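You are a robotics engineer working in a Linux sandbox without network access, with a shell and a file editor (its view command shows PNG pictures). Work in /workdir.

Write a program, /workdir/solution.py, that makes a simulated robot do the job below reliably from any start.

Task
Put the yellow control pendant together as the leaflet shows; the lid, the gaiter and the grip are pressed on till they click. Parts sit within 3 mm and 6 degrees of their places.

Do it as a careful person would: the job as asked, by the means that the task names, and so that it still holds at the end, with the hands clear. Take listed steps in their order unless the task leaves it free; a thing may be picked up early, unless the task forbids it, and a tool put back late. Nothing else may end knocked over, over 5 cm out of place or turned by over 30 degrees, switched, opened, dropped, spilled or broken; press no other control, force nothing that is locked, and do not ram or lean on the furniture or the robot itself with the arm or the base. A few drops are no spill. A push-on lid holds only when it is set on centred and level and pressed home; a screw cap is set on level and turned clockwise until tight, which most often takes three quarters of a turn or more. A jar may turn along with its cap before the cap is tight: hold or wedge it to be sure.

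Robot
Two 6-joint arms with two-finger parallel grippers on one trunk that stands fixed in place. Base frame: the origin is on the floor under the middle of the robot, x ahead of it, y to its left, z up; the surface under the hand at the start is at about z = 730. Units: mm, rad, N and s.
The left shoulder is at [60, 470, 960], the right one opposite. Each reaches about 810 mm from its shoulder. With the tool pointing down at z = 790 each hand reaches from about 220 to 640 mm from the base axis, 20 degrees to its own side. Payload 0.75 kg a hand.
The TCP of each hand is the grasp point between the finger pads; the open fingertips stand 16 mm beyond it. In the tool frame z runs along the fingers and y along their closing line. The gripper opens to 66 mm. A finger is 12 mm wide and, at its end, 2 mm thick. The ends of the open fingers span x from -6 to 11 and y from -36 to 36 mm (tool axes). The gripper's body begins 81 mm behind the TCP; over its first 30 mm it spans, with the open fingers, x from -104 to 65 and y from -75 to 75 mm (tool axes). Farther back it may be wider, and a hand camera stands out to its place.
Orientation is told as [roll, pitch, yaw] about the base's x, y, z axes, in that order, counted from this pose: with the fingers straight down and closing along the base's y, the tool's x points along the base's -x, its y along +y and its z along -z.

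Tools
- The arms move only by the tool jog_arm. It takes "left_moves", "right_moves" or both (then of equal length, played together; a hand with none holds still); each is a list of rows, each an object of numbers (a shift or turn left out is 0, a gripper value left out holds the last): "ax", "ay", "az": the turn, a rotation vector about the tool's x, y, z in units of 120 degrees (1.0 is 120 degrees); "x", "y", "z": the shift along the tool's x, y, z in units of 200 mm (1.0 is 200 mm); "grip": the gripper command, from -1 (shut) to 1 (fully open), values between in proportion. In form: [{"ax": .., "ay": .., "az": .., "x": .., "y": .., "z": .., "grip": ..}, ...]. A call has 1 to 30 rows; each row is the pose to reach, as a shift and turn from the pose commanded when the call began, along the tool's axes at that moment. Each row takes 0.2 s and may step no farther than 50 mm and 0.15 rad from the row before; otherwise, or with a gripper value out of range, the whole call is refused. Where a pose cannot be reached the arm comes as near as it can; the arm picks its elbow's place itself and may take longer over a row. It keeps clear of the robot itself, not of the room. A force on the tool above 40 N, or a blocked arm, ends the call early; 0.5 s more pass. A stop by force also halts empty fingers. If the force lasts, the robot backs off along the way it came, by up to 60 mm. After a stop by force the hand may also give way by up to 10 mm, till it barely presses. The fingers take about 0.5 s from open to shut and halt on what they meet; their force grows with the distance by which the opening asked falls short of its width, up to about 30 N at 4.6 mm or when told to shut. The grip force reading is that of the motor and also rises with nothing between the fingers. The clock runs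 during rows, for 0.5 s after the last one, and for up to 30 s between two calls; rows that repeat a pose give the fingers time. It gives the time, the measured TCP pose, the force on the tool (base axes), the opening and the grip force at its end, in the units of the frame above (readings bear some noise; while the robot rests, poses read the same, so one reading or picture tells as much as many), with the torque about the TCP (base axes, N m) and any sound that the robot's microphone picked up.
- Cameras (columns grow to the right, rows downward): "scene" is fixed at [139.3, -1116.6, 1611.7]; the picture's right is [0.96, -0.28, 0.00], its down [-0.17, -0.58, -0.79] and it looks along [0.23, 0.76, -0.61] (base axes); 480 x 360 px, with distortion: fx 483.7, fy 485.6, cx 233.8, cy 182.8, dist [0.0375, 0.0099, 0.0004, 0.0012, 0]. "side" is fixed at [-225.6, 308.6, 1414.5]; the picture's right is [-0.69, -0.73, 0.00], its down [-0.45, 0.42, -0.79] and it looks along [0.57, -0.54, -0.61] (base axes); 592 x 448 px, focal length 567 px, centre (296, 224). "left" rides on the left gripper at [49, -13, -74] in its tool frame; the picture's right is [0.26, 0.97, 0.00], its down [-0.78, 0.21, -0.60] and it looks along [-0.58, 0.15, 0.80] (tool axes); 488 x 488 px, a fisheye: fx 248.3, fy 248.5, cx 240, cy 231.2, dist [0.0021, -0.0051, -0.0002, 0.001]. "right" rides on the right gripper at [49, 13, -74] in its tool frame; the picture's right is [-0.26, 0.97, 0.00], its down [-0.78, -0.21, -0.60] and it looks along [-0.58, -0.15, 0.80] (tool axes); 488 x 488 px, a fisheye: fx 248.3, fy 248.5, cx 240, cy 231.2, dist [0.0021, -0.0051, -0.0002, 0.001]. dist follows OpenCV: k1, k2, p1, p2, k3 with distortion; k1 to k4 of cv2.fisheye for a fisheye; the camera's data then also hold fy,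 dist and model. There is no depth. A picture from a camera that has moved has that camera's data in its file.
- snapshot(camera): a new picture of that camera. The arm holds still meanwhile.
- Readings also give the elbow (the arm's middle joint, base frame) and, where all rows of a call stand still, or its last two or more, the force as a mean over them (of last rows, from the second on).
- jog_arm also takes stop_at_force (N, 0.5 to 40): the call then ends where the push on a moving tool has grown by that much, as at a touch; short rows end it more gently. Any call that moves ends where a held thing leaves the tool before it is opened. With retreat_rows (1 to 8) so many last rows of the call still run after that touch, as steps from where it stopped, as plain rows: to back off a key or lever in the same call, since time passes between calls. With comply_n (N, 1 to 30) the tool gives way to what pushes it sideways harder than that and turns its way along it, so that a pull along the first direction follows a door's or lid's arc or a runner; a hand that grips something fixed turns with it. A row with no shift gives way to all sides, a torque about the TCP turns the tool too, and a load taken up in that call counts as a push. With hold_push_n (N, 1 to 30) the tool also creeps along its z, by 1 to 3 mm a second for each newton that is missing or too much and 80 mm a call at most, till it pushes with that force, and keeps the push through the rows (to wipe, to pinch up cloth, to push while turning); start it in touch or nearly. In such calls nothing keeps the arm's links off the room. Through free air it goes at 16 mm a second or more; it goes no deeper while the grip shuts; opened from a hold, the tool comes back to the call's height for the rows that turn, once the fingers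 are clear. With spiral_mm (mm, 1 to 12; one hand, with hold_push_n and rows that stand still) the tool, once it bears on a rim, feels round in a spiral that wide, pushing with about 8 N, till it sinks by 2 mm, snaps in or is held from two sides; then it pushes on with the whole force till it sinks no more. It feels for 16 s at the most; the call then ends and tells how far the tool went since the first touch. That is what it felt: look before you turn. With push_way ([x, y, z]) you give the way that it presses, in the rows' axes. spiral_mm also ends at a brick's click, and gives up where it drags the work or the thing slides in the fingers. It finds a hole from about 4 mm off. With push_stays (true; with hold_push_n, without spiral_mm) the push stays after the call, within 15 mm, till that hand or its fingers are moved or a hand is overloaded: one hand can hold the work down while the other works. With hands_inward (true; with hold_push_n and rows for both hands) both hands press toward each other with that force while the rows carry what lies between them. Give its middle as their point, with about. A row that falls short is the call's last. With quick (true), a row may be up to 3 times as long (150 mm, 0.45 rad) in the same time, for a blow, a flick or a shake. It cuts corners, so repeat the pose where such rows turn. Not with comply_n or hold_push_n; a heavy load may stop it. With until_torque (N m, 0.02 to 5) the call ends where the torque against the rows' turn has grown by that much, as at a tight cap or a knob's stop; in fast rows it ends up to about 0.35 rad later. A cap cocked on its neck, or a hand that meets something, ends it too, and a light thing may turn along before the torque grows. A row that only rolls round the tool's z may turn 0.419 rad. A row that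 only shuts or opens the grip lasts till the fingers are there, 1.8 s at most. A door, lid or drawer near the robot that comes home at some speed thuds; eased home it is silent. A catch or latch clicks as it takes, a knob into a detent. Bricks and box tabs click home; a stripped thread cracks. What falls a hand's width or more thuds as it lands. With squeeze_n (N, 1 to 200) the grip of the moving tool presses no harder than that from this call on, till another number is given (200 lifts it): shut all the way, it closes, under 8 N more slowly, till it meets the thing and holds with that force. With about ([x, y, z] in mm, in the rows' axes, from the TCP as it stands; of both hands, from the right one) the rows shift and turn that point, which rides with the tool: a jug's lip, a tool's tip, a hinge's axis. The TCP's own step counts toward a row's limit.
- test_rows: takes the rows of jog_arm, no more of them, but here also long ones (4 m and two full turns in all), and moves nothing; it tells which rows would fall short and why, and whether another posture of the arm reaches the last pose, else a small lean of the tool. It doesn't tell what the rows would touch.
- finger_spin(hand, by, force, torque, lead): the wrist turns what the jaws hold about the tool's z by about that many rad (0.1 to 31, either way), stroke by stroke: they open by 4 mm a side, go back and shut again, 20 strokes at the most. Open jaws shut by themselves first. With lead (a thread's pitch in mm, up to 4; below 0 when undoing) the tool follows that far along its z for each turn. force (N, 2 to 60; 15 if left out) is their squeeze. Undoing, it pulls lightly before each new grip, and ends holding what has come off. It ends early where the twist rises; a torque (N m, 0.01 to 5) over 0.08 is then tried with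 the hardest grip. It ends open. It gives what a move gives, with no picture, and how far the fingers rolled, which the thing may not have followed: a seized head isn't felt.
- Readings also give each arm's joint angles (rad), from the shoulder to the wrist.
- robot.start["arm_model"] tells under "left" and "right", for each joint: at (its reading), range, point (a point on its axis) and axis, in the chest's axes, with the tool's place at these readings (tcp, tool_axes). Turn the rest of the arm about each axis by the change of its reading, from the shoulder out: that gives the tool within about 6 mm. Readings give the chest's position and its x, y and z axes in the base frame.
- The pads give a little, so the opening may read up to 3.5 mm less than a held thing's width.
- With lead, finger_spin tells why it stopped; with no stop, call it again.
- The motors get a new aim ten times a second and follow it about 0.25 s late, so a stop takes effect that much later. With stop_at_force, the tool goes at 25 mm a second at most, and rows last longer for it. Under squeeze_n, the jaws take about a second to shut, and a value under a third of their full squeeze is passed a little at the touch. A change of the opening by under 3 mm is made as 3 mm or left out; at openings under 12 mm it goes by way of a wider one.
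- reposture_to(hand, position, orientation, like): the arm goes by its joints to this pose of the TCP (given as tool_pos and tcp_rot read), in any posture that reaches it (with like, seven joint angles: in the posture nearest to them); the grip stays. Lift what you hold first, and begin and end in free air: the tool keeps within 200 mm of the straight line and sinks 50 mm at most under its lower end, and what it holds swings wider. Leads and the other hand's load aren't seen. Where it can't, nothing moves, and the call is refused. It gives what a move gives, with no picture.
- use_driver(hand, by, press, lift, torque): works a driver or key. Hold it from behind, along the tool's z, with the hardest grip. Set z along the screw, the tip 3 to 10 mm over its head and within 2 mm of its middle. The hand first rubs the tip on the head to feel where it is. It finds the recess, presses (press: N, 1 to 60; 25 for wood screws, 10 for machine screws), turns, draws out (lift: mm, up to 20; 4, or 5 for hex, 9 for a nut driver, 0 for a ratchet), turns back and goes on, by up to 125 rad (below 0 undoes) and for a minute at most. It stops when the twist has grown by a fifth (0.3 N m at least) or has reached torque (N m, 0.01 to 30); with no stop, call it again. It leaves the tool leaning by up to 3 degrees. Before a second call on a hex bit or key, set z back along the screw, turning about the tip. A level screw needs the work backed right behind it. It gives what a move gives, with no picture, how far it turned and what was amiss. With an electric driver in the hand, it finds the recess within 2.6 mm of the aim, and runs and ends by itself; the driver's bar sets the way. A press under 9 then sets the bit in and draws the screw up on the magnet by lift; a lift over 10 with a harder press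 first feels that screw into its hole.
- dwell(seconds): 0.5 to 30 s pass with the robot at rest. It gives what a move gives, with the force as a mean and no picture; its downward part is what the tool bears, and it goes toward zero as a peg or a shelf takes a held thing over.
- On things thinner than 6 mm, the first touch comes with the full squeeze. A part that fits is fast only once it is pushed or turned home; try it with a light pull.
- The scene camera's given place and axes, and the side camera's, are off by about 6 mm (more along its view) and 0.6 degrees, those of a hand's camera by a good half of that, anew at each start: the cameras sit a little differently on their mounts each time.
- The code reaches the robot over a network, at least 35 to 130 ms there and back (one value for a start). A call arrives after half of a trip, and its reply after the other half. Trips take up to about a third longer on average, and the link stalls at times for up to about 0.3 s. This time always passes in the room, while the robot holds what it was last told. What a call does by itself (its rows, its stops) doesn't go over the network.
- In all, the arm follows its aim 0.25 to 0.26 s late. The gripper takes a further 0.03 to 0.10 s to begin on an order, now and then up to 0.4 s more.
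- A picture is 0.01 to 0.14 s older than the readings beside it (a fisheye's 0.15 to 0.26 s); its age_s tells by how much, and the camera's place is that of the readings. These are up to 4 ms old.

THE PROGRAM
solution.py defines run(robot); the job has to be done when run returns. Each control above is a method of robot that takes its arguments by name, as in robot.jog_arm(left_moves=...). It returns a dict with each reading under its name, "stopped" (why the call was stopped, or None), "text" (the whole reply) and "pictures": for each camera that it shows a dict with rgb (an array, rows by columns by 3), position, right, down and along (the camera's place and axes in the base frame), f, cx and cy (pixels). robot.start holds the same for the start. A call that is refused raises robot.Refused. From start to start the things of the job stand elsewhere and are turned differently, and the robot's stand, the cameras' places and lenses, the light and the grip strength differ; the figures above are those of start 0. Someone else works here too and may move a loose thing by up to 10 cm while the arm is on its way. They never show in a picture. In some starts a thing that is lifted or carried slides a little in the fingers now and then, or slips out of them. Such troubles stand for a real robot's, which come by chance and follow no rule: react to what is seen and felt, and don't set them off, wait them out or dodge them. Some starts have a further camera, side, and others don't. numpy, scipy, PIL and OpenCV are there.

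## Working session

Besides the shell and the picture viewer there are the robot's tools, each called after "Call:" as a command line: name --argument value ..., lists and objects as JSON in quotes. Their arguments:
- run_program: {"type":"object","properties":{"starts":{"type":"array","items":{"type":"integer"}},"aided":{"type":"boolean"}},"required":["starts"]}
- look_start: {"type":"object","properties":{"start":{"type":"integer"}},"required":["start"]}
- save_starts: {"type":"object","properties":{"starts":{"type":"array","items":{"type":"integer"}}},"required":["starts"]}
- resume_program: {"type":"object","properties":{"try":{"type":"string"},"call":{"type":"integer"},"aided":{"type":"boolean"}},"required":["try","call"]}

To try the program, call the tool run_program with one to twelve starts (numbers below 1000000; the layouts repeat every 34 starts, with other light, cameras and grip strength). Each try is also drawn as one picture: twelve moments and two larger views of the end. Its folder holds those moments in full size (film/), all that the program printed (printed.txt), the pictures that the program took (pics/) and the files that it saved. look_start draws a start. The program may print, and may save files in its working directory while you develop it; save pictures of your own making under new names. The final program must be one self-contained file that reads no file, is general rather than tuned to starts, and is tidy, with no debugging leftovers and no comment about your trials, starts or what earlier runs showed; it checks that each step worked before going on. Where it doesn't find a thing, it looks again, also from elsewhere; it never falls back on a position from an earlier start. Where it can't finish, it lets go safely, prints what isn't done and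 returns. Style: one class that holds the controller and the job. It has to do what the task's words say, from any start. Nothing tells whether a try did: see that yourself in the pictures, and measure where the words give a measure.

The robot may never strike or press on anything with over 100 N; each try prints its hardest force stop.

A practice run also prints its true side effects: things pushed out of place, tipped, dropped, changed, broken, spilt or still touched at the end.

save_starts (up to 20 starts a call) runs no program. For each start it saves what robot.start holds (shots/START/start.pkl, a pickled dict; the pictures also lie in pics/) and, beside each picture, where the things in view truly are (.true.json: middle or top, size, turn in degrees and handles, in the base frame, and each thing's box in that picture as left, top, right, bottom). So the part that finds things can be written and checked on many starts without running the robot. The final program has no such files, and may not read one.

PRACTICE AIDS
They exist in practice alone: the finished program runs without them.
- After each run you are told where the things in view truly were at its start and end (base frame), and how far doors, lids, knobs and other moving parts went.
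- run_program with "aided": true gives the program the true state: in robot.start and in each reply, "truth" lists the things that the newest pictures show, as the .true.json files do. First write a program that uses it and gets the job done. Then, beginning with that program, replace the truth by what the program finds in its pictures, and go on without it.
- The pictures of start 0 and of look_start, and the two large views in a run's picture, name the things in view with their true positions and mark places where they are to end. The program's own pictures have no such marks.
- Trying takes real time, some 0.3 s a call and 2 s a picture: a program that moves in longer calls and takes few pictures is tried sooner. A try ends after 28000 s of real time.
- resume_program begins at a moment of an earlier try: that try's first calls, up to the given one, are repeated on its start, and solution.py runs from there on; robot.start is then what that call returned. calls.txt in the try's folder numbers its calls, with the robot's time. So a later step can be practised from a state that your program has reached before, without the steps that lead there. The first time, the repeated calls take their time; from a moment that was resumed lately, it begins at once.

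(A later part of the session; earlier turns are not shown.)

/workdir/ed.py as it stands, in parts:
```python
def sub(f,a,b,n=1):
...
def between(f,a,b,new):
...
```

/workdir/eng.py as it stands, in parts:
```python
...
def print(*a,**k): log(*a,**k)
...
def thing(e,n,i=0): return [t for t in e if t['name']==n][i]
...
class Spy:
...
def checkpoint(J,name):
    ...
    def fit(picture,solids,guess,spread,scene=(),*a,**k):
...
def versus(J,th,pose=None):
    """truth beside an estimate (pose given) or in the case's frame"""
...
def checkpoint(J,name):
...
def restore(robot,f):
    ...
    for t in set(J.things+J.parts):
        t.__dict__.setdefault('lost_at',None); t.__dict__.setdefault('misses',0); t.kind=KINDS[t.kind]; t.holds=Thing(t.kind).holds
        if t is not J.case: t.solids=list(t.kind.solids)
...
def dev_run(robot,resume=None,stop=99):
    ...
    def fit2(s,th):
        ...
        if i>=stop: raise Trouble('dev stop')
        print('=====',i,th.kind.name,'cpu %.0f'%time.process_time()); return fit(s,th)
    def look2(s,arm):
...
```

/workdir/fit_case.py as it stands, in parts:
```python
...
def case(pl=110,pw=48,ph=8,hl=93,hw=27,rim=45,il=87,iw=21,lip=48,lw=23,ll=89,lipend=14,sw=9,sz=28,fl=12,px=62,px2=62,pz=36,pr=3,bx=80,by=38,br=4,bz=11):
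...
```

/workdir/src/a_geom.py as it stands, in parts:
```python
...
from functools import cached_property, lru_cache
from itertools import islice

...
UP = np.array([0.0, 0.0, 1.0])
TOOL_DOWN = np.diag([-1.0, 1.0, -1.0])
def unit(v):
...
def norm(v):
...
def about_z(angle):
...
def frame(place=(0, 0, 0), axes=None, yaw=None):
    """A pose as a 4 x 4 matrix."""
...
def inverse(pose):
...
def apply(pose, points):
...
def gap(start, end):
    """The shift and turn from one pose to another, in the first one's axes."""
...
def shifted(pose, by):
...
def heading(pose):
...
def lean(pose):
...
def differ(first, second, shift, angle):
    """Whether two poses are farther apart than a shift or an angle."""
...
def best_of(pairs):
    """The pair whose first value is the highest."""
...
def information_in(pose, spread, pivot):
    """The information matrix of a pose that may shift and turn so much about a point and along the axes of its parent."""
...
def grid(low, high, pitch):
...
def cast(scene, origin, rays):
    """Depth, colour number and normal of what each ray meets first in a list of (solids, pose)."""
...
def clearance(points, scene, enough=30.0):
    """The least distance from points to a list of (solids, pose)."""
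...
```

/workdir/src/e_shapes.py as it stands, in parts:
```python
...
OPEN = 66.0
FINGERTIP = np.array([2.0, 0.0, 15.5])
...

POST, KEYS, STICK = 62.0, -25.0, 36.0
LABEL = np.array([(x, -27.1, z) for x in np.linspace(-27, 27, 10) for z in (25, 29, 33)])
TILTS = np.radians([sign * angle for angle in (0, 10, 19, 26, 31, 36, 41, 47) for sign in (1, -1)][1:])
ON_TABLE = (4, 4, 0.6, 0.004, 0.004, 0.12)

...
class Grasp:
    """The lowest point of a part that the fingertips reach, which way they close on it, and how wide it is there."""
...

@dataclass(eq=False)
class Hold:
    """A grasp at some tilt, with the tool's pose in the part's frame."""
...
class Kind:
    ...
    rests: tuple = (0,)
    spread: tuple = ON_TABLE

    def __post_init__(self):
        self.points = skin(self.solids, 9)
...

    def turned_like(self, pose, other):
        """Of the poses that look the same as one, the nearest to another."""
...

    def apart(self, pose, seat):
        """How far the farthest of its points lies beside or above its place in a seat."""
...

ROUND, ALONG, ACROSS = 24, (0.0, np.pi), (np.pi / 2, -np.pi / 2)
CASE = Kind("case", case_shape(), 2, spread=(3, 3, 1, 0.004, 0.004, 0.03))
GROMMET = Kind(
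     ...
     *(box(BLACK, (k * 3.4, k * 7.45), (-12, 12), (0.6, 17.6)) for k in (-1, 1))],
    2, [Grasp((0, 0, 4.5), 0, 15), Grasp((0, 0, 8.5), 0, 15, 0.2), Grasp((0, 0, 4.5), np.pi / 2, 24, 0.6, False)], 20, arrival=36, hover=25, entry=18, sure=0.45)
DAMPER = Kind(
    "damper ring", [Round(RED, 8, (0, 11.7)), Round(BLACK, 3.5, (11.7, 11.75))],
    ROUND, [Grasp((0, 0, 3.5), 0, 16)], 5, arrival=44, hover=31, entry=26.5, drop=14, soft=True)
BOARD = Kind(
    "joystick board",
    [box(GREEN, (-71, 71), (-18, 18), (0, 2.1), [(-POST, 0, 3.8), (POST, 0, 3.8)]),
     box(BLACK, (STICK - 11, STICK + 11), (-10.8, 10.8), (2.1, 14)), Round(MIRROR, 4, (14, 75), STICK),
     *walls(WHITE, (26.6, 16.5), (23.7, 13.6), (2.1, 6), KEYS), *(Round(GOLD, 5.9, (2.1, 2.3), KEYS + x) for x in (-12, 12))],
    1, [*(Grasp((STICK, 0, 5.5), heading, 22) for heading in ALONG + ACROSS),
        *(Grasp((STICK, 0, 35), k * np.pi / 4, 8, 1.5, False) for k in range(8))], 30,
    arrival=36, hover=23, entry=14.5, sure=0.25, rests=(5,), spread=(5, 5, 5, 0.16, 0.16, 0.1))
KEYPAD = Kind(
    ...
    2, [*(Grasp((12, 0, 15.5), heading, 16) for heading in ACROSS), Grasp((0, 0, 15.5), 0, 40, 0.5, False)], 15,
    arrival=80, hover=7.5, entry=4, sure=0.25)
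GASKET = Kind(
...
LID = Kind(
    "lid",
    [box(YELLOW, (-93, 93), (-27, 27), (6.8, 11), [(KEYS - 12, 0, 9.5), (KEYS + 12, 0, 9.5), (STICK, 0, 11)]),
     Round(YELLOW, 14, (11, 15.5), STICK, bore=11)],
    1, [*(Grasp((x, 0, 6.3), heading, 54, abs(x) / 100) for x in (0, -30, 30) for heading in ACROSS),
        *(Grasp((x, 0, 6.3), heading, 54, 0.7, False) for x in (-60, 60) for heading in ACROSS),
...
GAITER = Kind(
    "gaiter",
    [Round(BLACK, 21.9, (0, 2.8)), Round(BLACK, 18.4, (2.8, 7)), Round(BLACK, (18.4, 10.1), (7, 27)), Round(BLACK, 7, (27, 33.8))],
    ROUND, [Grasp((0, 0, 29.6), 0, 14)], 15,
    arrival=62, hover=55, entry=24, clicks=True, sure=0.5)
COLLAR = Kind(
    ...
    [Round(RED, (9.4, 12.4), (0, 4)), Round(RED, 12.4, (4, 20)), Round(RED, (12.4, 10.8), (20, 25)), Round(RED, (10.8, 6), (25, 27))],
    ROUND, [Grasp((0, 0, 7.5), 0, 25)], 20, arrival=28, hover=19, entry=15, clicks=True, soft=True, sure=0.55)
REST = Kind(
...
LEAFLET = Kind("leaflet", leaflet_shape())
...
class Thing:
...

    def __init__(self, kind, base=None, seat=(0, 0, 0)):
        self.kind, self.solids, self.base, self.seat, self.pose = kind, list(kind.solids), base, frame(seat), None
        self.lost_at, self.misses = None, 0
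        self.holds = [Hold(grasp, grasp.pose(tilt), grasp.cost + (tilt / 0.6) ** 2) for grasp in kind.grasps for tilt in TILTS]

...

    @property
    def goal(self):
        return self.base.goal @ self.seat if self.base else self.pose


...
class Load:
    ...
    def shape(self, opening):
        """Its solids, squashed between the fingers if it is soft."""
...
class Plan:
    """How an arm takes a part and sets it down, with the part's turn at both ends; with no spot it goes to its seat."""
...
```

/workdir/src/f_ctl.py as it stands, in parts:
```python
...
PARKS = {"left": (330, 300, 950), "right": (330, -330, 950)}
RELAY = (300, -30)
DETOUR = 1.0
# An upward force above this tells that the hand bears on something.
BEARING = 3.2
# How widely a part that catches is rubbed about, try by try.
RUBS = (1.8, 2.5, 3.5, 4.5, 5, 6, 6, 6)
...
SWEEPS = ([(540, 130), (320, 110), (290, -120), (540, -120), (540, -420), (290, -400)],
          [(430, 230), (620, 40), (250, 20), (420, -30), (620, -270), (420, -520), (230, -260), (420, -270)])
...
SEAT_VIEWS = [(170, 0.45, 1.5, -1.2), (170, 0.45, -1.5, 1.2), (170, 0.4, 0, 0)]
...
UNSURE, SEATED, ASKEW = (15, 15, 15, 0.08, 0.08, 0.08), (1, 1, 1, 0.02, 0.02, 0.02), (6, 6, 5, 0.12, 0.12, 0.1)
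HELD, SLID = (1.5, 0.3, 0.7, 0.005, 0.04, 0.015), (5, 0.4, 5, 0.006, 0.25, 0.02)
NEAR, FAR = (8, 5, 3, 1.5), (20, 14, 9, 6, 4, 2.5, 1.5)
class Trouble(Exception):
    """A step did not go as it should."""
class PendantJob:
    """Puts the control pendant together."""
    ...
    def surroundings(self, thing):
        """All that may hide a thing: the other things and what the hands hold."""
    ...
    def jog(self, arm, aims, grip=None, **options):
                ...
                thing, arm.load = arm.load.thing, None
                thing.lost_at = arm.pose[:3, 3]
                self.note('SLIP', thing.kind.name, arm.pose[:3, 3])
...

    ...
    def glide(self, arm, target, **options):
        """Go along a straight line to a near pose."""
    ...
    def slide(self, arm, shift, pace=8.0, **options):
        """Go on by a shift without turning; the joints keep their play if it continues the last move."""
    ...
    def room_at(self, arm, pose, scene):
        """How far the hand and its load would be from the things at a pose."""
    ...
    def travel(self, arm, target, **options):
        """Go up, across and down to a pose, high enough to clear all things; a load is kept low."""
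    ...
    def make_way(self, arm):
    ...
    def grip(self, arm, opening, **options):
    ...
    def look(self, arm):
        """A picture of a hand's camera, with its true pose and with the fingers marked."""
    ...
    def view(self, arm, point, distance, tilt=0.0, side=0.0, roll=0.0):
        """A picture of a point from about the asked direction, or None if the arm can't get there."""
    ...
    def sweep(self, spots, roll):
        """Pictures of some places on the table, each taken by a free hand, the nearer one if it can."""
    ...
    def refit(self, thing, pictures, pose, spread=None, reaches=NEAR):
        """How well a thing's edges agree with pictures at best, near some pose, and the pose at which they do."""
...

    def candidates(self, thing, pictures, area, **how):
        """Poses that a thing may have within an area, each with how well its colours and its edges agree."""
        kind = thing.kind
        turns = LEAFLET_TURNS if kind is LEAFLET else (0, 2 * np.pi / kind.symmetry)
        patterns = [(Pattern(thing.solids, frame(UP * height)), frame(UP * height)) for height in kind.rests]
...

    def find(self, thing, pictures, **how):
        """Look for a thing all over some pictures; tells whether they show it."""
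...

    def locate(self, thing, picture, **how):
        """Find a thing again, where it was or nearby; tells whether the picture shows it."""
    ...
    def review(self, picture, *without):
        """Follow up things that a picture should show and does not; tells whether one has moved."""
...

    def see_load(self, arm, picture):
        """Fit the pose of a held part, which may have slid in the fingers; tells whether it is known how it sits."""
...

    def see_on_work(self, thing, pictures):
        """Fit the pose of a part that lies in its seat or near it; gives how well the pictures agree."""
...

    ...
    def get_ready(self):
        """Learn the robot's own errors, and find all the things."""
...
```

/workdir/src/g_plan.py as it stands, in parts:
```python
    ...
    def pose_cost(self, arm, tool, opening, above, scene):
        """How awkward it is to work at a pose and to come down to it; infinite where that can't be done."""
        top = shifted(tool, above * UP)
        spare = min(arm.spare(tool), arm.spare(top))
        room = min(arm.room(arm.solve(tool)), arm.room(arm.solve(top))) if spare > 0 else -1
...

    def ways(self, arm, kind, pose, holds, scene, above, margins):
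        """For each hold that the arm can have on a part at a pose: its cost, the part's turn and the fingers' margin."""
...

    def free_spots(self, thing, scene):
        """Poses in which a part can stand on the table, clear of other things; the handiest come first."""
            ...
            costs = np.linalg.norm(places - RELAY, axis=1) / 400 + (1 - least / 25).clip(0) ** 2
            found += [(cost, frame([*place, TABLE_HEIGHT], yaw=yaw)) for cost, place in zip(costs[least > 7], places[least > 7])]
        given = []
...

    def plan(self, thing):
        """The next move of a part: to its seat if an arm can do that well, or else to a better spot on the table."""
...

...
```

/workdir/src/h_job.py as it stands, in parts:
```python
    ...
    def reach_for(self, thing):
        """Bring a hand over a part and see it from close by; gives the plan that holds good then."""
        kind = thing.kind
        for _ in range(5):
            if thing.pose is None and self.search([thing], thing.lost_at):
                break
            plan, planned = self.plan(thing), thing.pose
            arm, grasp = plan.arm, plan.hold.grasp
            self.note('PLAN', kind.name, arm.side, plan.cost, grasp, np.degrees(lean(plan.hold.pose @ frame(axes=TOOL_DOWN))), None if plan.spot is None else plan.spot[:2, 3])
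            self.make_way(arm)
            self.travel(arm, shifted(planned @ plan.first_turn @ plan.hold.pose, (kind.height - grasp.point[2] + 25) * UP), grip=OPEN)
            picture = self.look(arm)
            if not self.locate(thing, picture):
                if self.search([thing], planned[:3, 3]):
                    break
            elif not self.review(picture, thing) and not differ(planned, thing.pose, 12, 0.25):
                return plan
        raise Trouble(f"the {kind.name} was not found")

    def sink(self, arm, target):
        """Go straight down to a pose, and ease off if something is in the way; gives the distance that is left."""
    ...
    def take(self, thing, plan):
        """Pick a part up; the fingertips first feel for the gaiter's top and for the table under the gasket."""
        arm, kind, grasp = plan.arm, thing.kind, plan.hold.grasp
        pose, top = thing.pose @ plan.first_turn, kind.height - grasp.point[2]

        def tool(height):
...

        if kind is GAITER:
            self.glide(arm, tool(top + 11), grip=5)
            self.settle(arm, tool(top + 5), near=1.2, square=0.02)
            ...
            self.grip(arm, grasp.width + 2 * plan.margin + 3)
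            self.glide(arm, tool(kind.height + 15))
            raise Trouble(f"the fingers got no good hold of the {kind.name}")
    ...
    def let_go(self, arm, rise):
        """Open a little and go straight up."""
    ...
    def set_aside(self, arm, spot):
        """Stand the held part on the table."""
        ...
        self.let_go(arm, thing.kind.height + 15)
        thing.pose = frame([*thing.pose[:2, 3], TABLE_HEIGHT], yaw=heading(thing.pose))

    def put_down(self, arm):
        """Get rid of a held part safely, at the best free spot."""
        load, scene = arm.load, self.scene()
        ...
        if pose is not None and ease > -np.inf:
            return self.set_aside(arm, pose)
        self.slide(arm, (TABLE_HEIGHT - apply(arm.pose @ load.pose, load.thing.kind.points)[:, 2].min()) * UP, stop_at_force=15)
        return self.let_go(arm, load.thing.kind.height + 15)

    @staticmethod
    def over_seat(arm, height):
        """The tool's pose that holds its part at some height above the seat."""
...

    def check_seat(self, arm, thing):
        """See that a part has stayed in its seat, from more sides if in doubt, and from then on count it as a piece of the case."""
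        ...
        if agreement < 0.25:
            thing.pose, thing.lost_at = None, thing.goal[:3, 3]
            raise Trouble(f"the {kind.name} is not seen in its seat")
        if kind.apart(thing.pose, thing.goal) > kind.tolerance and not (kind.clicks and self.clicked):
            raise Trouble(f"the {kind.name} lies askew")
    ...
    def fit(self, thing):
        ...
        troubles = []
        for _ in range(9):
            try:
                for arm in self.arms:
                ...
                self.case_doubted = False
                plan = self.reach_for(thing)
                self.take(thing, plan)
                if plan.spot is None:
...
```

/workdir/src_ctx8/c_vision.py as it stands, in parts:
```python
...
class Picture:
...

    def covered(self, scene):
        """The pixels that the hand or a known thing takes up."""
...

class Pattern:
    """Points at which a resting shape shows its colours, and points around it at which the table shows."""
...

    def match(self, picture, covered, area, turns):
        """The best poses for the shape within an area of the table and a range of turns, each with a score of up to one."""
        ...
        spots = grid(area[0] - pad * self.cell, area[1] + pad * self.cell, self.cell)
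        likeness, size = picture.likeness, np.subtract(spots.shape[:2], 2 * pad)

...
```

```bash
cd /workdir && python - <<'E'
from ed import *
# ---- vision: backdrop
between('c_vision.py','    def covered(self','class Pattern','''    def backdrop(self, scene, blind):
        """The pixels that the hand or known things of some colours take up, and how much each looks as the scene would."""
        pixels, size = grid((0, 0), self.rgb.shape[1::-1], 2), self.rgb.shape[1::-1]
        depth, colours, _ = cast(scene, self.pose[:3, 3], self.rays(pixels).reshape(-1, 3))

        def widened(mask):
            mask = cv2.dilate(mask.reshape(pixels.shape[:2]).astype(np.uint8), np.ones((3, 3)))
            return cv2.resize(mask, size, interpolation=cv2.INTER_NEAREST)

        covered = widened(np.isfinite(depth) & np.isin(colours, blind)) | ~self.shows(grid((0, 0), size, 1))
        return covered, np.max([likeness * widened(colours == colour) for colour, likeness in enumerate(self.likeness)], 0)


''')
sub('c_vision.py','def match(self, picture, covered, area, turns):','def match(self, picture, covered, ground, area, turns):')
sub('c_vision.py','likeness, size = picture.likeness, np','likeness, size = [ground, *picture.likeness[1:]], np')
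# ---- shapes
sub('e_shapes.py','''@dataclass(eq=False)
class Kind:''','''class Fall:
    """A way in which a part may lie: tipped by some degrees about the line along which it is then taken."""

    def __init__(self, degrees, point, heading, width):
        self.angle, self.axis, grasp = np.radians(degrees), about_z(heading)[:, 0], Grasp(point, heading, width, seats=False)
        level = frame(point) @ inverse(self.tipped())
        self.holds = [Hold(grasp, level @ Grasp(-4 * UP, heading + flip, width).pose(tilt), (tilt / 0.6) ** 2)
                      for flip in ALONG for tilt in TILTS]

    def tipped(self, less=0.0):
        return frame(axes=turn((self.angle - less) * self.axis))


@dataclass(eq=False)
class Kind:''')
sub('e_shapes.py','''    spread: tuple = ON_TABLE
''','''    spread: tuple = ON_TABLE
    falls: tuple = ()
''')
sub('e_shapes.py','''    def turned_like(self''','''    def laid(self, tipped):
        """The pose over the table of the part when it is tipped in some way."""
        return shifted(tipped, -apply(tipped, self.points)[:, 2].min() * UP)

    def turned_like(self''')
sub('e_shapes.py','ROUND, ALONG, ACROSS = 24, (0.0, np.pi), (np.pi / 2, -np.pi / 2)\n','')
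sub('e_shapes.py','ON_TABLE = (','ROUND, ALONG, ACROSS = 24, (0.0, np.pi), (np.pi / 2, -np.pi / 2)\nON_TABLE = (')
sub('e_shapes.py','''0.6, False)], 20, arrival=36, hover=25, entry=18, sure=0.45)''','''0.6, False)], 20,
    arrival=36, hover=25, entry=18, sure=0.45, falls=[Fall(90, (0, 0, 9), 0, 15), Fall(90, (0, 0, 9), np.pi / 2, 24)])''')
sub('e_shapes.py','drop=14, soft=True)','drop=14, soft=True, falls=[Fall(90, (0, 0, 6), 0, 16)])')
sub('e_shapes.py','spread=(5, 5, 5, 0.16, 0.16, 0.1))','spread=(5, 5, 5, 0.16, 0.16, 0.1),\n    falls=[Fall(101, (STICK, 0, 26), heading, 8) for heading in ALONG])')
sub('e_shapes.py','entry=4, sure=0.25)','entry=4, sure=0.25, falls=[Fall(102.6, (0, 0, 17), 0, 40)])')
sub('e_shapes.py','clicks=True, sure=0.5)','clicks=True, sure=0.5, falls=[Fall(115.7, (0, 0, 2), 0, 44)])')
sub('e_shapes.py','soft=True, sure=0.55)','soft=True, sure=0.55, falls=[Fall(90, (0, 0, 13), 0, 25)])')
sub('e_shapes.py','''    @property
    def goal(self):''','''    def lose(self, place):
        self.pose, self.lost_at = None, place[:3, 3]

    def top(self, pose, grasp):
        """How far the part at some pose stands above the point of a grasp."""
        return apply(pose, self.kind.points)[:, 2].max() - apply(pose, grasp.point)[2]

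    @property
    def goal(self):''')
sub('e_shapes.py','self.lost_at, self.misses = None, 0','self.lost_at, self.misses = np.array([*RELAY, TABLE_HEIGHT]), 0')
sub('f_ctl.py','RELAY = (300, -30)\n','')
sub('e_shapes.py','POST, KEYS, STICK = 62.0','# A place on the table that both hands reach.\nRELAY = (300, -30)\nPOST, KEYS, STICK = 62.0')
sub('f_ctl.py','thing.lost_at = arm.pose[:3, 3]','thing.lose(arm.pose)')
sub('f_ctl.py','''HELD, SLID =''','''DROPPED = (8, 8, 12, 0.25, 0.25, 0.15)
HELD, SLID =''')
sub('f_ctl.py','''DETOUR = 1.0
''','''DETOUR = 1.0
# A fallen part is turned up by this much and then tips onto its foot.
RIGHTING = np.radians(72)
''')
# ---- guesses
between('f_ctl.py','    def candidates(self','    def find(self','''    def guesses(self, thing, pictures, area, fallen=False):
        """Poses within an area at which pictures show a thing's colours; a fallen one may lie in any way and on other things."""
        kind, stances = thing.kind, [frame(UP * height) for height in thing.kind.rests]
        if fallen:
            stances = [shifted(stance, height * UP) for height in (0, 20, 45)
                       for stance in (frame(), *(kind.laid(fall.tipped()) for fall in kind.falls))]
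        patterns = [Pattern(thing.solids, stance) for stance in stances]
        for picture in pictures:
            blind = (TABLE, GOLD, MIRROR, patterns[0].main) if fallen else range(len(PALETTE))
            backdrop = picture.backdrop(self.surroundings(thing), blind)
            for pattern, stance in zip(patterns, stances):
                turns = LEAFLET_TURNS if kind is LEAFLET else (0, 2 * np.pi / (1 if lean(stance) else kind.symmetry))
                for score, place in pattern.match(picture, *backdrop, area, turns):
                    place = place if thing.pose is None or fallen else kind.turned_like(place, thing.pose)
                    for yaw in (0, np.pi) if kind in (BOARD, LID) and not lean(stance) else (0,):
                        yield score, picture, place @ frame(yaw=yaw) @ stance

    def candidates(self, thing, pictures, area, **how):
        """Poses that a thing may have within an area, each with how well its colours and its edges agree."""
        for score, picture, pose in self.guesses(thing, pictures, area):
            yield (score, 1.0, pose) if thing is self.leaflet else (score, *self.refit(thing, picture, pose, **how))

''')
between('f_ctl.py','    def see_load(self','    def see_on_work','''    def fit_fallen(self, thing, pictures, guesses):
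        """For the likeliest guesses of a fallen part: the score, how well pictures agree, and the pose that is fitted to them."""
        points = thing.kind.points
        for score, source, guess in sorted(guesses, key=lambda guess: -guess[0])[:16]:
            grounded = apply(guess, points)[:, 2].min() < TABLE_HEIGHT + 10
            for spread, reaches, handicap in [(ON_TABLE, NEAR, 0)] * grounded + [(DROPPED, FAR, 0.1)]:
                pose = self.refit(thing, pictures or source, guess, spread, reaches)[1]
                agreement = np.mean([self.refit(thing, one, pose, SEATED, NEAR[2:])[0] for one in pictures or [source]])
                if min(clearance(apply(pose, points), self.scene(thing)), apply(pose, points)[:, 2].min() - TABLE_HEIGHT) > -4:
                    yield score, agreement - handicap, pose

    def examine(self, thing, place):
        """Look from three sides at a place where a fallen part may lie; tells whether it does."""
        for arm in sorted(self.arms, key=lambda arm: norm(place - arm.shoulder) + 150 * (arm is self.left)):
            pictures = [picture for view in SEAT_VIEWS if (picture := self.view(arm, place, *view))]
            if len(pictures) > 1:
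                guesses = list(self.guesses(thing, pictures, place[:2] + [[-60], [60]], True))
                if norm((place - thing.goal[:3, 3])[:2]) < 30:
                    guesses += [(1.0, None, shifted(thing.goal, height * UP)) for height in (0, thing.kind.entry)]
                agreement, pose = best_of(fit[1:] for fit in self.fit_fallen(thing, pictures, guesses))
                self.note('examine', thing.kind.name, agreement, None if pose is None else self.versus(thing, pose))
                thing.pose = pose if agreement > 0.25 + thing.kind.sure / 2 else None
                break
        return thing.pose is not None

    def recover(self, thing):
        """Find a part that was dropped or has gone: in its seat, where it was last, or anywhere on the table."""
        if norm((thing.lost_at - thing.goal[:3, 3])[:2]) < 30 and self.examine(thing, thing.goal[:3, 3]):
            return
        for spots, roll in zip(([thing.lost_at[:2]], *SWEEPS), (0, 0, 0.9)):
            fits = self.fit_fallen(thing, None, self.guesses(thing, self.sweep(spots, roll), WORK_AREA, True))
            tried = []
            for score, agreement, pose in sorted(fits, key=lambda fit: -fit[0] * fit[1]):
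                if score * agreement > 0.3 * thing.kind.sure and all(norm(pose[:2, 3] - place) > 50 for place in tried):
                    self.note('suspect', thing.kind.name, score, agreement, self.versus(thing, pose))
                    tried.append(pose[:2, 3])
                    if len(tried) <= 2 and self.examine(thing, pose[:3, 3]):
                        return
        raise Trouble(f"the {thing.kind.name} was not found")

    def see_load(self, arm, picture):
        """Fit the pose of a held part, which may have slid in the fingers; tells whether it is known how it sits."""
        load, firm = arm.load, abs(arm.opening - arm.load.seen_at) < 0.8
        solids, best, clear, found = load.shape(arm.opening), 0.25, False, None
        for drop, spread, reaches, handicap in ((0, HELD, NEAR[-2:], 0), (0, HELD, NEAR, 0.1 * firm),
                                                *((drop, SLID, FAR, 0.08 + 0.17 * firm) for drop in (0, 8, 16, 26, 38))):
            if best + handicap > 0.9 or drop and best > 0.4:
                break
            guess, prior = shifted(arm.pose @ load.pose, -drop * UP), information_in(load.pose, spread, FINGERTIP)
            pose, agreement, _ = fit_shape(picture, solids, guess, prior, self.scene(), reaches)
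            if agreement - handicap > best and not differ(guess, pose, 14, 0.6):
                best, clear, found = agreement - handicap, agreement > 0.55 or not firm, inverse(arm.pose) @ pose
        self.note('load', best, clear, None if found is None else gap(load.pose, found) * [1, 1, 1, 1e3, 1e3, 1e3], arm.opening)
        if clear:
            load.pose, load.seen_at = found, arm.opening
        return clear or firm

''')
# ---- planner
sub('g_plan.py','''        top = shifted(tool, above * UP)
''','''        if tool[2, 2] > -0.6:
            return np.inf
        top = shifted(tool, above * UP)
''')
between('g_plan.py','    def ways(self','    def free_spots','''    def ways(self, arm, turns, pose, holds, scene, above=25, margins=(3, 8)):
        """For each hold that the arm can have on a part at a pose: its cost, the part's turn and the fingers' margin."""
        found = {}
        for hold in holds if turns else ():
            width = hold.grasp.width
            cost, k, margin = min((self.pose_cost(arm, pose @ turn @ hold.pose, width + 2 * margin, above, scene) - margin / 25, k, margin)
                                  for k, turn in enumerate(turns) for margin in {min(m, (OPEN - width) / 2) for m in margins})
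            if cost < np.inf:
                found[hold] = cost, turns[k], margin
        return found

    @staticmethod
    def moves(arm, first, last, spot=None):
        """The plans for all holds that suit both ends of a move."""
        return [Plan(hold.cost + first[hold][0] + last[hold][0], arm, hold, first[hold][2], first[hold][1], last[hold][1], spot)
                for hold in first if hold in last]

''')
between('g_plan.py','    def plan(self',None,'''    def plan_righting(self, thing):
        """The next move of a fallen part: onto its foot if that can be done, or else with its top toward the right shoulder."""
        kind, scene = thing.kind, self.scene(thing)
        fall, turned = min(product(kind.falls, kind.turns), key=lambda pair: lean(thing.pose @ pair[1] @ inverse(pair[0].tipped())))
        starts = {arm: self.ways(arm, [turned], thing.pose, fall.holds, scene) for arm in self.arms}
        for less in (RIGHTING, 0):
            plans = []
            for spot in islice(self.free_spots(thing, scene, 16), 40):
                toward = unit((self.right.shoulder - spot[:3, 3]) * [1, 1, 0])
                rests = [turn @ kind.laid(fall.tipped(less)) for turn in kind.turns[::2 if kind.symmetry == ROUND else 1]]
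                rests = [rest for rest in rests if less or (spot @ rest)[:3, 2] @ toward > 0.8]
                for arm in self.arms:
                    plans += self.moves(arm, starts[arm], self.ways(arm, rests, spot, starts[arm], scene, margins=(4,)), spot)
                if len(plans) > 30:
                    break
            if plans:
                return cheapest(plans)
        raise Trouble(f"the fallen {kind.name} is out of reach")

    def plan(self, thing):
        """The next move of a part: to its seat if an arm can do that well, or else to a better spot on the table."""
        kind, scene = thing.kind, self.scene(thing)
        if kind.falls and lean(thing.pose) > 0.9:
            return self.plan_righting(thing)

        def picks(arm, pose, holds, **how):
            return self.ways(arm, kind.turns, pose, holds, scene, **how)

        starts = {arm: picks(arm, thing.pose, thing.holds) for arm in self.arms}
        seats = picks(self.right, shifted(thing.goal, kind.drop * UP), [hold for hold in thing.holds if hold.grasp.seats],
                      above=min(kind.hover + 8, 65), margins=(1.5,))
        if not seats:
            raise Trouble(f"the seat of the {kind.name} is out of reach")
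        ideal = min(hold.cost + way[0] for hold, way in seats.items())
        plans = self.moves(self.right, starts[self.right], seats)
        for tried, spot in enumerate(self.free_spots(thing, scene) if any(starts.values()) else ()):
            if plans and cheapest(plans).cost < ideal + DETOUR + tried / 40:
                break
            firsts = [plan for arm in self.arms
                      for plan in self.moves(arm, starts[arm], picks(arm, spot, starts[arm], margins=(3,)), spot)]
            if firsts:
                first = cheapest(firsts)
                onward = [plan.cost for plan in self.moves(self.right, picks(self.right, spot, seats), seats)]
                if first.arm is self.left and min(onward, default=9) > ideal + 2:
                    onward += [ideal + DETOUR + 1 + hold.cost + way[0] for hold, way in picks(self.right, spot, thing.holds).items()]
                if onward:
                    cramped = max(0, 1 - clearance(apply(spot, kind.points), scene) / 16) ** 2
                    first.cost += min(onward) + DETOUR + 2 * cramped
                    plans.append(first)
        if not plans:
            raise Trouble(f"the {kind.name} is out of reach")
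        return cheapest(plans)
''')
sub('g_plan.py','def free_spots(self, thing, scene):','def free_spots(self, thing, scene, margin=7):')
sub('g_plan.py','costs[least > 7], places[least > 7]','costs[least > margin], places[least > margin]')
sub('a_geom.py','import islice','import islice, product')
s=open('src/e_shapes.py').read(); open('src/e_shapes.py','w').write(s.rstrip('\n')+'''


def cheapest(plans):
    return min(plans, key=lambda plan: plan.cost)
''')
# ---- job
between('h_job.py','        kind = thing.kind\n        for _ in range(5):','    def sink','''        for _ in range(5):
            if thing.pose is None:
                self.recover(thing)
            plan, planned = self.plan(thing), thing.pose
            arm, pose = plan.arm, planned @ plan.first_turn
            self.note('PLAN', thing.kind.name, arm.side, plan.cost, plan.hold.grasp, np.degrees(lean(pose @ plan.hold.pose @ frame(axes=TOOL_DOWN))), None if plan.spot is None else (plan.spot[:2, 3], round(np.degrees(lean(plan.last_turn)))))
            self.make_way(arm)
            self.travel(arm, shifted(pose @ plan.hold.pose, (thing.top(pose, plan.hold.grasp) + 25) * UP), grip=OPEN)
            picture = self.look(arm)
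            if not self.locate(thing, picture):
                thing.lose(planned)
            elif not self.review(picture, thing) and not differ(planned, thing.pose, 12, 0.25):
                return plan
        raise Trouble(f"the {thing.kind.name} was not found")

''')
sub('h_job.py','''        pose, top = thing.pose @ plan.first_turn, kind.height - grasp.point[2]
''','''        pose, self.clicked = thing.pose @ plan.first_turn, False
        top = thing.top(pose, grasp)
''')
sub('h_job.py','        if kind is GAITER:\n','        if grasp is GAITER.grasps[0]:\n')
sub('h_job.py','self.glide(arm, tool(kind.height + 15))','self.glide(arm, tool(top + 15))')
sub('h_job.py','''        thing.pose = frame([*thing.pose[:2, 3], TABLE_HEIGHT], yaw=heading(thing.pose))
''','''        thing.pose = frame([*thing.pose[:2, 3], TABLE_HEIGHT], yaw=heading(thing.pose))
        if lean(spot) > 0.1:
            thing.lose(spot)
''')
sub('h_job.py','''            return self.set_aside(arm, pose)
        self.slide(arm, (TABLE_HEIGHT - apply(arm.pose @ load.pose, load.thing.kind.points)[:, 2].min()) * UP, stop_at_force=15)
        return self.let_go(arm, load.thing.kind.height + 15)
''','''            self.set_aside(arm, pose)
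        else:
            self.slide(arm, (TABLE_HEIGHT - apply(arm.pose @ load.pose, load.thing.kind.points)[:, 2].min()) * UP, stop_at_force=15)
            self.let_go(arm, load.thing.kind.height + 15)
        return load.thing.lose(load.thing.pose)
''')
sub('h_job.py','thing.pose, thing.lost_at = None, thing.goal[:3, 3]','thing.lose(thing.goal)')
sub('h_job.py','''        if kind.apart(thing.pose, thing.goal) > kind.tolerance and not (kind.clicks and self.clicked):''','''        if not self.seated(thing):''')
sub('h_job.py','''    def check_seat(self''','''    def seated(self, thing):
        near = thing.kind.apart(thing.pose, thing.goal) < (10 if thing.kind.clicks else thing.kind.tolerance)
        return near and (self.clicked or not thing.kind.clicks)

    def check_seat(self''')
sub('h_job.py','''                plan = self.reach_for(thing)
''','''                if thing.pose is None:
                    self.recover(thing)
                    if self.seated(thing):
                        return self.check_seat(self.right, thing)
                plan = self.reach_for(thing)
''')
sub('h_job.py','for _ in range(9):\n            try:','for _ in range(14):\n            try:')
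sub('/workdir/eng.py',"t.__dict__.setdefault('lost_at',None);","t.lost_at=np.array([300,-30,730.]) if t.__dict__.get('lost_at') is None else t.lost_at;")
E
python -c "import eng"; cat t9.py
```

```text
from eng import *
import time,sys
T=pickle.load(open('truth_all.pkl','rb'))
class R: pass
def job(s):
    r=R(); r.start=pickle.load(open(f'shots/{s}/start.pkl','rb')); J=PendantJob(r); fill(J,T[s]); J.note=lambda *a:None
    feet = np.vstack([apply(pose, skin(solids, 50)) for solids, pose in J.scene()]); feet = feet[feet[:, 2] < TABLE_HEIGHT + 14, :2]
    J.table = np.percentile(feet,(0,100),0); return J
if __name__=='__main__':
  for s in (map(int,sys.argv[1:]) if sys.argv[1:] else range(34)):
    J=job(s); out=[]; t0=time.time()
    for p in J.parts:
        o=p.kind.name[-4:]
        try:
            for k in range(3):
                pl=J.plan(p); o+=' %s%s%.1f/%d'%(pl.arm.side[0],'w%d,%d:'%(pl.hold.grasp.width,pl.hold.grasp.point[0]) if p.kind is GASKET or not pl.hold.grasp.seats else '',pl.cost,round(np.degrees(lean(pl.hold.pose@frame(axes=TOOL_DOWN)))))
                if not k: c0=pl.cost
                if pl.spot is None: break
                p.pose=pl.spot; o+='>(%d,%d,%d)'%(*pl.spot[:2,3],np.degrees(heading(pl.spot)))
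            if k>1 or pl.cost>1.5 or k and c0>2.5: out.append(o)
        except Trouble as e: out.append(o+' XXX '+str(e)[:10])
        p.pose=p.goal
    print(s,'%.0fs'%(time.time()-t0),' | '.join(out),flush=True)
```

```bash
cd /workdir && cat > droptest.py <<'E'
from eng import *
import eng
def drop_run(robot,order,over_case=0.3):
    def run(J):
        J.get_ready(); rng=np.random.default_rng(int(abs(J.case.pose[0,3]*1000))%9999)
        checkpoint(J,'ready')
        for i in order:
            th=J.parts[i]; print('=====',i,th.kind.name,'cpu %.0f'%time.process_time())
            try:
                for arm in J.arms:
                    if arm.load: J.put_down(arm)
                plan=J.reach_for(th); J.take(th,plan); arm=plan.arm
                if arm is J.right and rng.random()<over_case: P=apply(J.case.pose,[rng.uniform(-80,80),rng.uniform(-12,12),rng.uniform(65,110)]); tilt=0.15
                else:
                    sp=list(islice(J.free_spots(th,J.scene(),25),25)); P=sp[rng.integers(len(sp))][:3,3]+[0,0,rng.uniform(40,70)]; tilt=0.75
                for _ in range(200):
                    Rr=turn(about_z(rng.uniform(0,6.3))[:,0]*tilt*rng.uniform(.85,1.2))@about_z(rng.uniform(0,6.3))
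                    tool=frame(P,Rr)@inverse(arm.load.pose)
                    if arm.spare(tool)>10 and arm.room(arm.solve(tool))>.05 and J.room_at(arm,tool,J.scene())>12 and apply(tool,HAND_POINTS)[:,2].min()>750 and tool[2,2]<-.5: break
                else: tool=shifted(arm.pose,30*UP)
                J.travel(arm,tool); arm.load=None; J.grip(arm,OPEN); J.grip(arm,OPEN); th.lose(arm.pose); J.note('DROPPED',P)
                for k in range(5):
                    try:
                        for arm in J.arms:
                            if arm.load: J.put_down(arm)
                        if th.pose is None: J.recover(th)
                        J.note('STATE',th.kind.name,np.degrees(lean(th.pose)),th.pose[:3,3],J.versus(th,th.pose))
                        if lean(th.pose)<0.1 and th.pose[2,3]<733: J.note('RESULT ok',th.kind.name,k); break
                        plan=J.reach_for(th)
                        if plan.spot is None:
                            for sp in islice(J.free_spots(th,J.scene(th),15),60):
                                w=J.ways(plan.arm,th.kind.turns,sp,[plan.hold],J.scene(th))
                                if w: plan.spot=sp; plan.last_turn=w[plan.hold][1]; break
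                        J.take(th,plan); J.set_aside(plan.arm,plan.spot@plan.last_turn)
                    except Trouble as t:
                        J.note('TROUBLE',t,J.versus(th))
                        if 'found' in str(t) or 'reach' in str(t): break
            except Trouble as t: J.note('TROUBLE (setup)',t)
        J.withdraw()
    PendantJob.run=run
    dev_run(robot)
E
cat > solution.py <<'E'
import sys; sys.path.insert(0,'/workdir')
from droptest import *
def run(robot): drop_run(robot,[0,2,5,8,10,1,3])
E
cat > t20.py <<'E'
# righting planner check offline
from t9 import *
rng=np.random.default_rng(1)
for s in map(int,sys.argv[1:]):
    J=job(s); out=[]
    for i in (0,2,4,5,8,10):
        p=J.parts[i]; old=p.pose; o=p.kind.name[-5:]
        fall=p.kind.falls[rng.integers(len(p.kind.falls))]
        pos=old[:3,3]*[1,1,0]+[0,0,730] if i!=4 else list(islice(J.free_spots(p,J.scene(p),40),1))[0][:3,3]
        p.pose=frame(pos,yaw=rng.uniform(0,6.3))@p.kind.laid(fall.tipped()); t0=time.time()
        try:
            for k in range(3):
                pl=J.plan(p); tl=p.pose@pl.first_turn@pl.hold.pose; p.pose=pl.spot@pl.last_turn
                o+=' %s%.1f %d/%d>%d'%(pl.arm.side[0],pl.cost,np.degrees(lean(tl@frame(axes=TOOL_DOWN))),np.degrees(lean(p.pose@pl.hold.pose@frame(axes=TOOL_DOWN))),np.degrees(lean(p.pose)))
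                if lean(p.pose)<.9: break
        except Trouble as e: o+=' XXX'
        out.append(o+' %.0fs'%(time.time()-t0)); p.pose=old
    print(s,' | '.join(out),flush=True)
E
python t20.py 0 1 2 3 4 5 17 20
```

```text
0 ommet r0.2 25/46>18 0s |  ring r0.1 25/46>18 0s | board XXX 1s | eypad r-0.4 0/0>102 r-0.1 18/52>30 1s | aiter r-0.0 18/52>43 0s | grip r1.5 36/36>18 0s
1 ommet l1.4 36/36>18 0s |  ring r0.4 25/46>18 1s | board r0.2 26/46>29 1s | eypad r0.1 25/45>30 0s | aiter r-0.2 0/0>115 r0.2 25/45>43 1s | grip r-0.4 0/0>90 r0.2 18/52>18 1s
2 ommet XXX 0s |  ring r0.3 18/18>90 r0.5 25/46>18 1s | board r-0.2 18/52>29 1s | eypad r1.3 18/52>30 0s | aiter r-0.0 18/52>43 0s | grip r-0.5 0/0>90 r0.4 25/46>18 1s
3 ommet XXX 1s |  ring r0.5 25/46>18 1s | board XXX 2s | eypad r0.9 18/52>30 0s | aiter r0.1 19/52>43 0s | grip r0.1 19/52>18 0s
4 ommet r0.4 25/46>18 0s |  ring l0.2 25/46>18 0s | board r-0.1 18/52>29 1s | eypad r0.2 26/45>30 0s | aiter r0.7 19/52>43 1s | grip r0.3 18/52>18 0s
5 ommet r0.3 25/46>18 0s |  ring l1.9 36/36>18 0s | board l0.5 19/18>101 r-0.2 0/0>101 r-0.5 0/0>101 5s | eypad r-0.1 18/52>30 0s | aiter r-0.4 10/10>115 r-0.5 0/0>115 r-0.5 0/0>115 2s | grip r-0.5 0/0>90 r0.1 18/52>18 1s
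17 ommet r0.1 25/46>18 0s |  ring r1.0 25/46>18 1s | board r-0.1 18/52>29 0s | eypad r-0.1 19/52>30 0s | aiter r0.4 25/45>43 0s | grip r0.7 19/52>18 0s
20 ommet r0.5 30/41>18 0s |  ring XXX 0s | board r-0.2 18/52>29 1s | eypad r-0.4 10/10>102 r0.1 18/52>30 0s | aiter r-0.0 18/52>43 0s | grip r0.0 18/52>18 0s
```

```bash
cd /workdir && ls && wc -l src/*.py
```

```text
__pycache__
base.py
big.py
cal_006_start9.pkl
case_fit.pkl
cmpload.py
det0.pkl
det1.pkl
dev_solution.py
droptest.py
dv.py
ed.py
eng.py
fit_case.py
fit_finger.py
fitparts.py
hv.py
kv.py
lg.sh
loadstat.py
mos.py
mount9.pkl
o0.txt
o1.txt
old_linkage.py
pics
pv.py
rs.sh
runs
shots
slides.py
slips.py
solution.py
src
src_ctx3
src_ctx4
src_ctx5
src_ctx6
src_ctx8
start0
survey_poses.pkl
sv.py
sv2.py
t1.py
t10.py
t11.py
t12.py
t13.py
t14.py
t15.py
t16.py
t17.py
t18.py
t19.py
t2.py
t20.py
t21.py
t22.py
t3.py
t4.py
t5.py
t5b.py
t6.py
t7.py
t8.py
t9.py
tab.py
tab.txt
truth_all.pkl
v
  311 src/a_geom.py
   31 src/b_pal.py
  263 src/c_vision.py
  111 src/d_arm.py
  261 src/e_shapes.py
  484 src/f_ctl.py
  109 src/g_plan.py
  313 src/h_job.py
 1883 total
```

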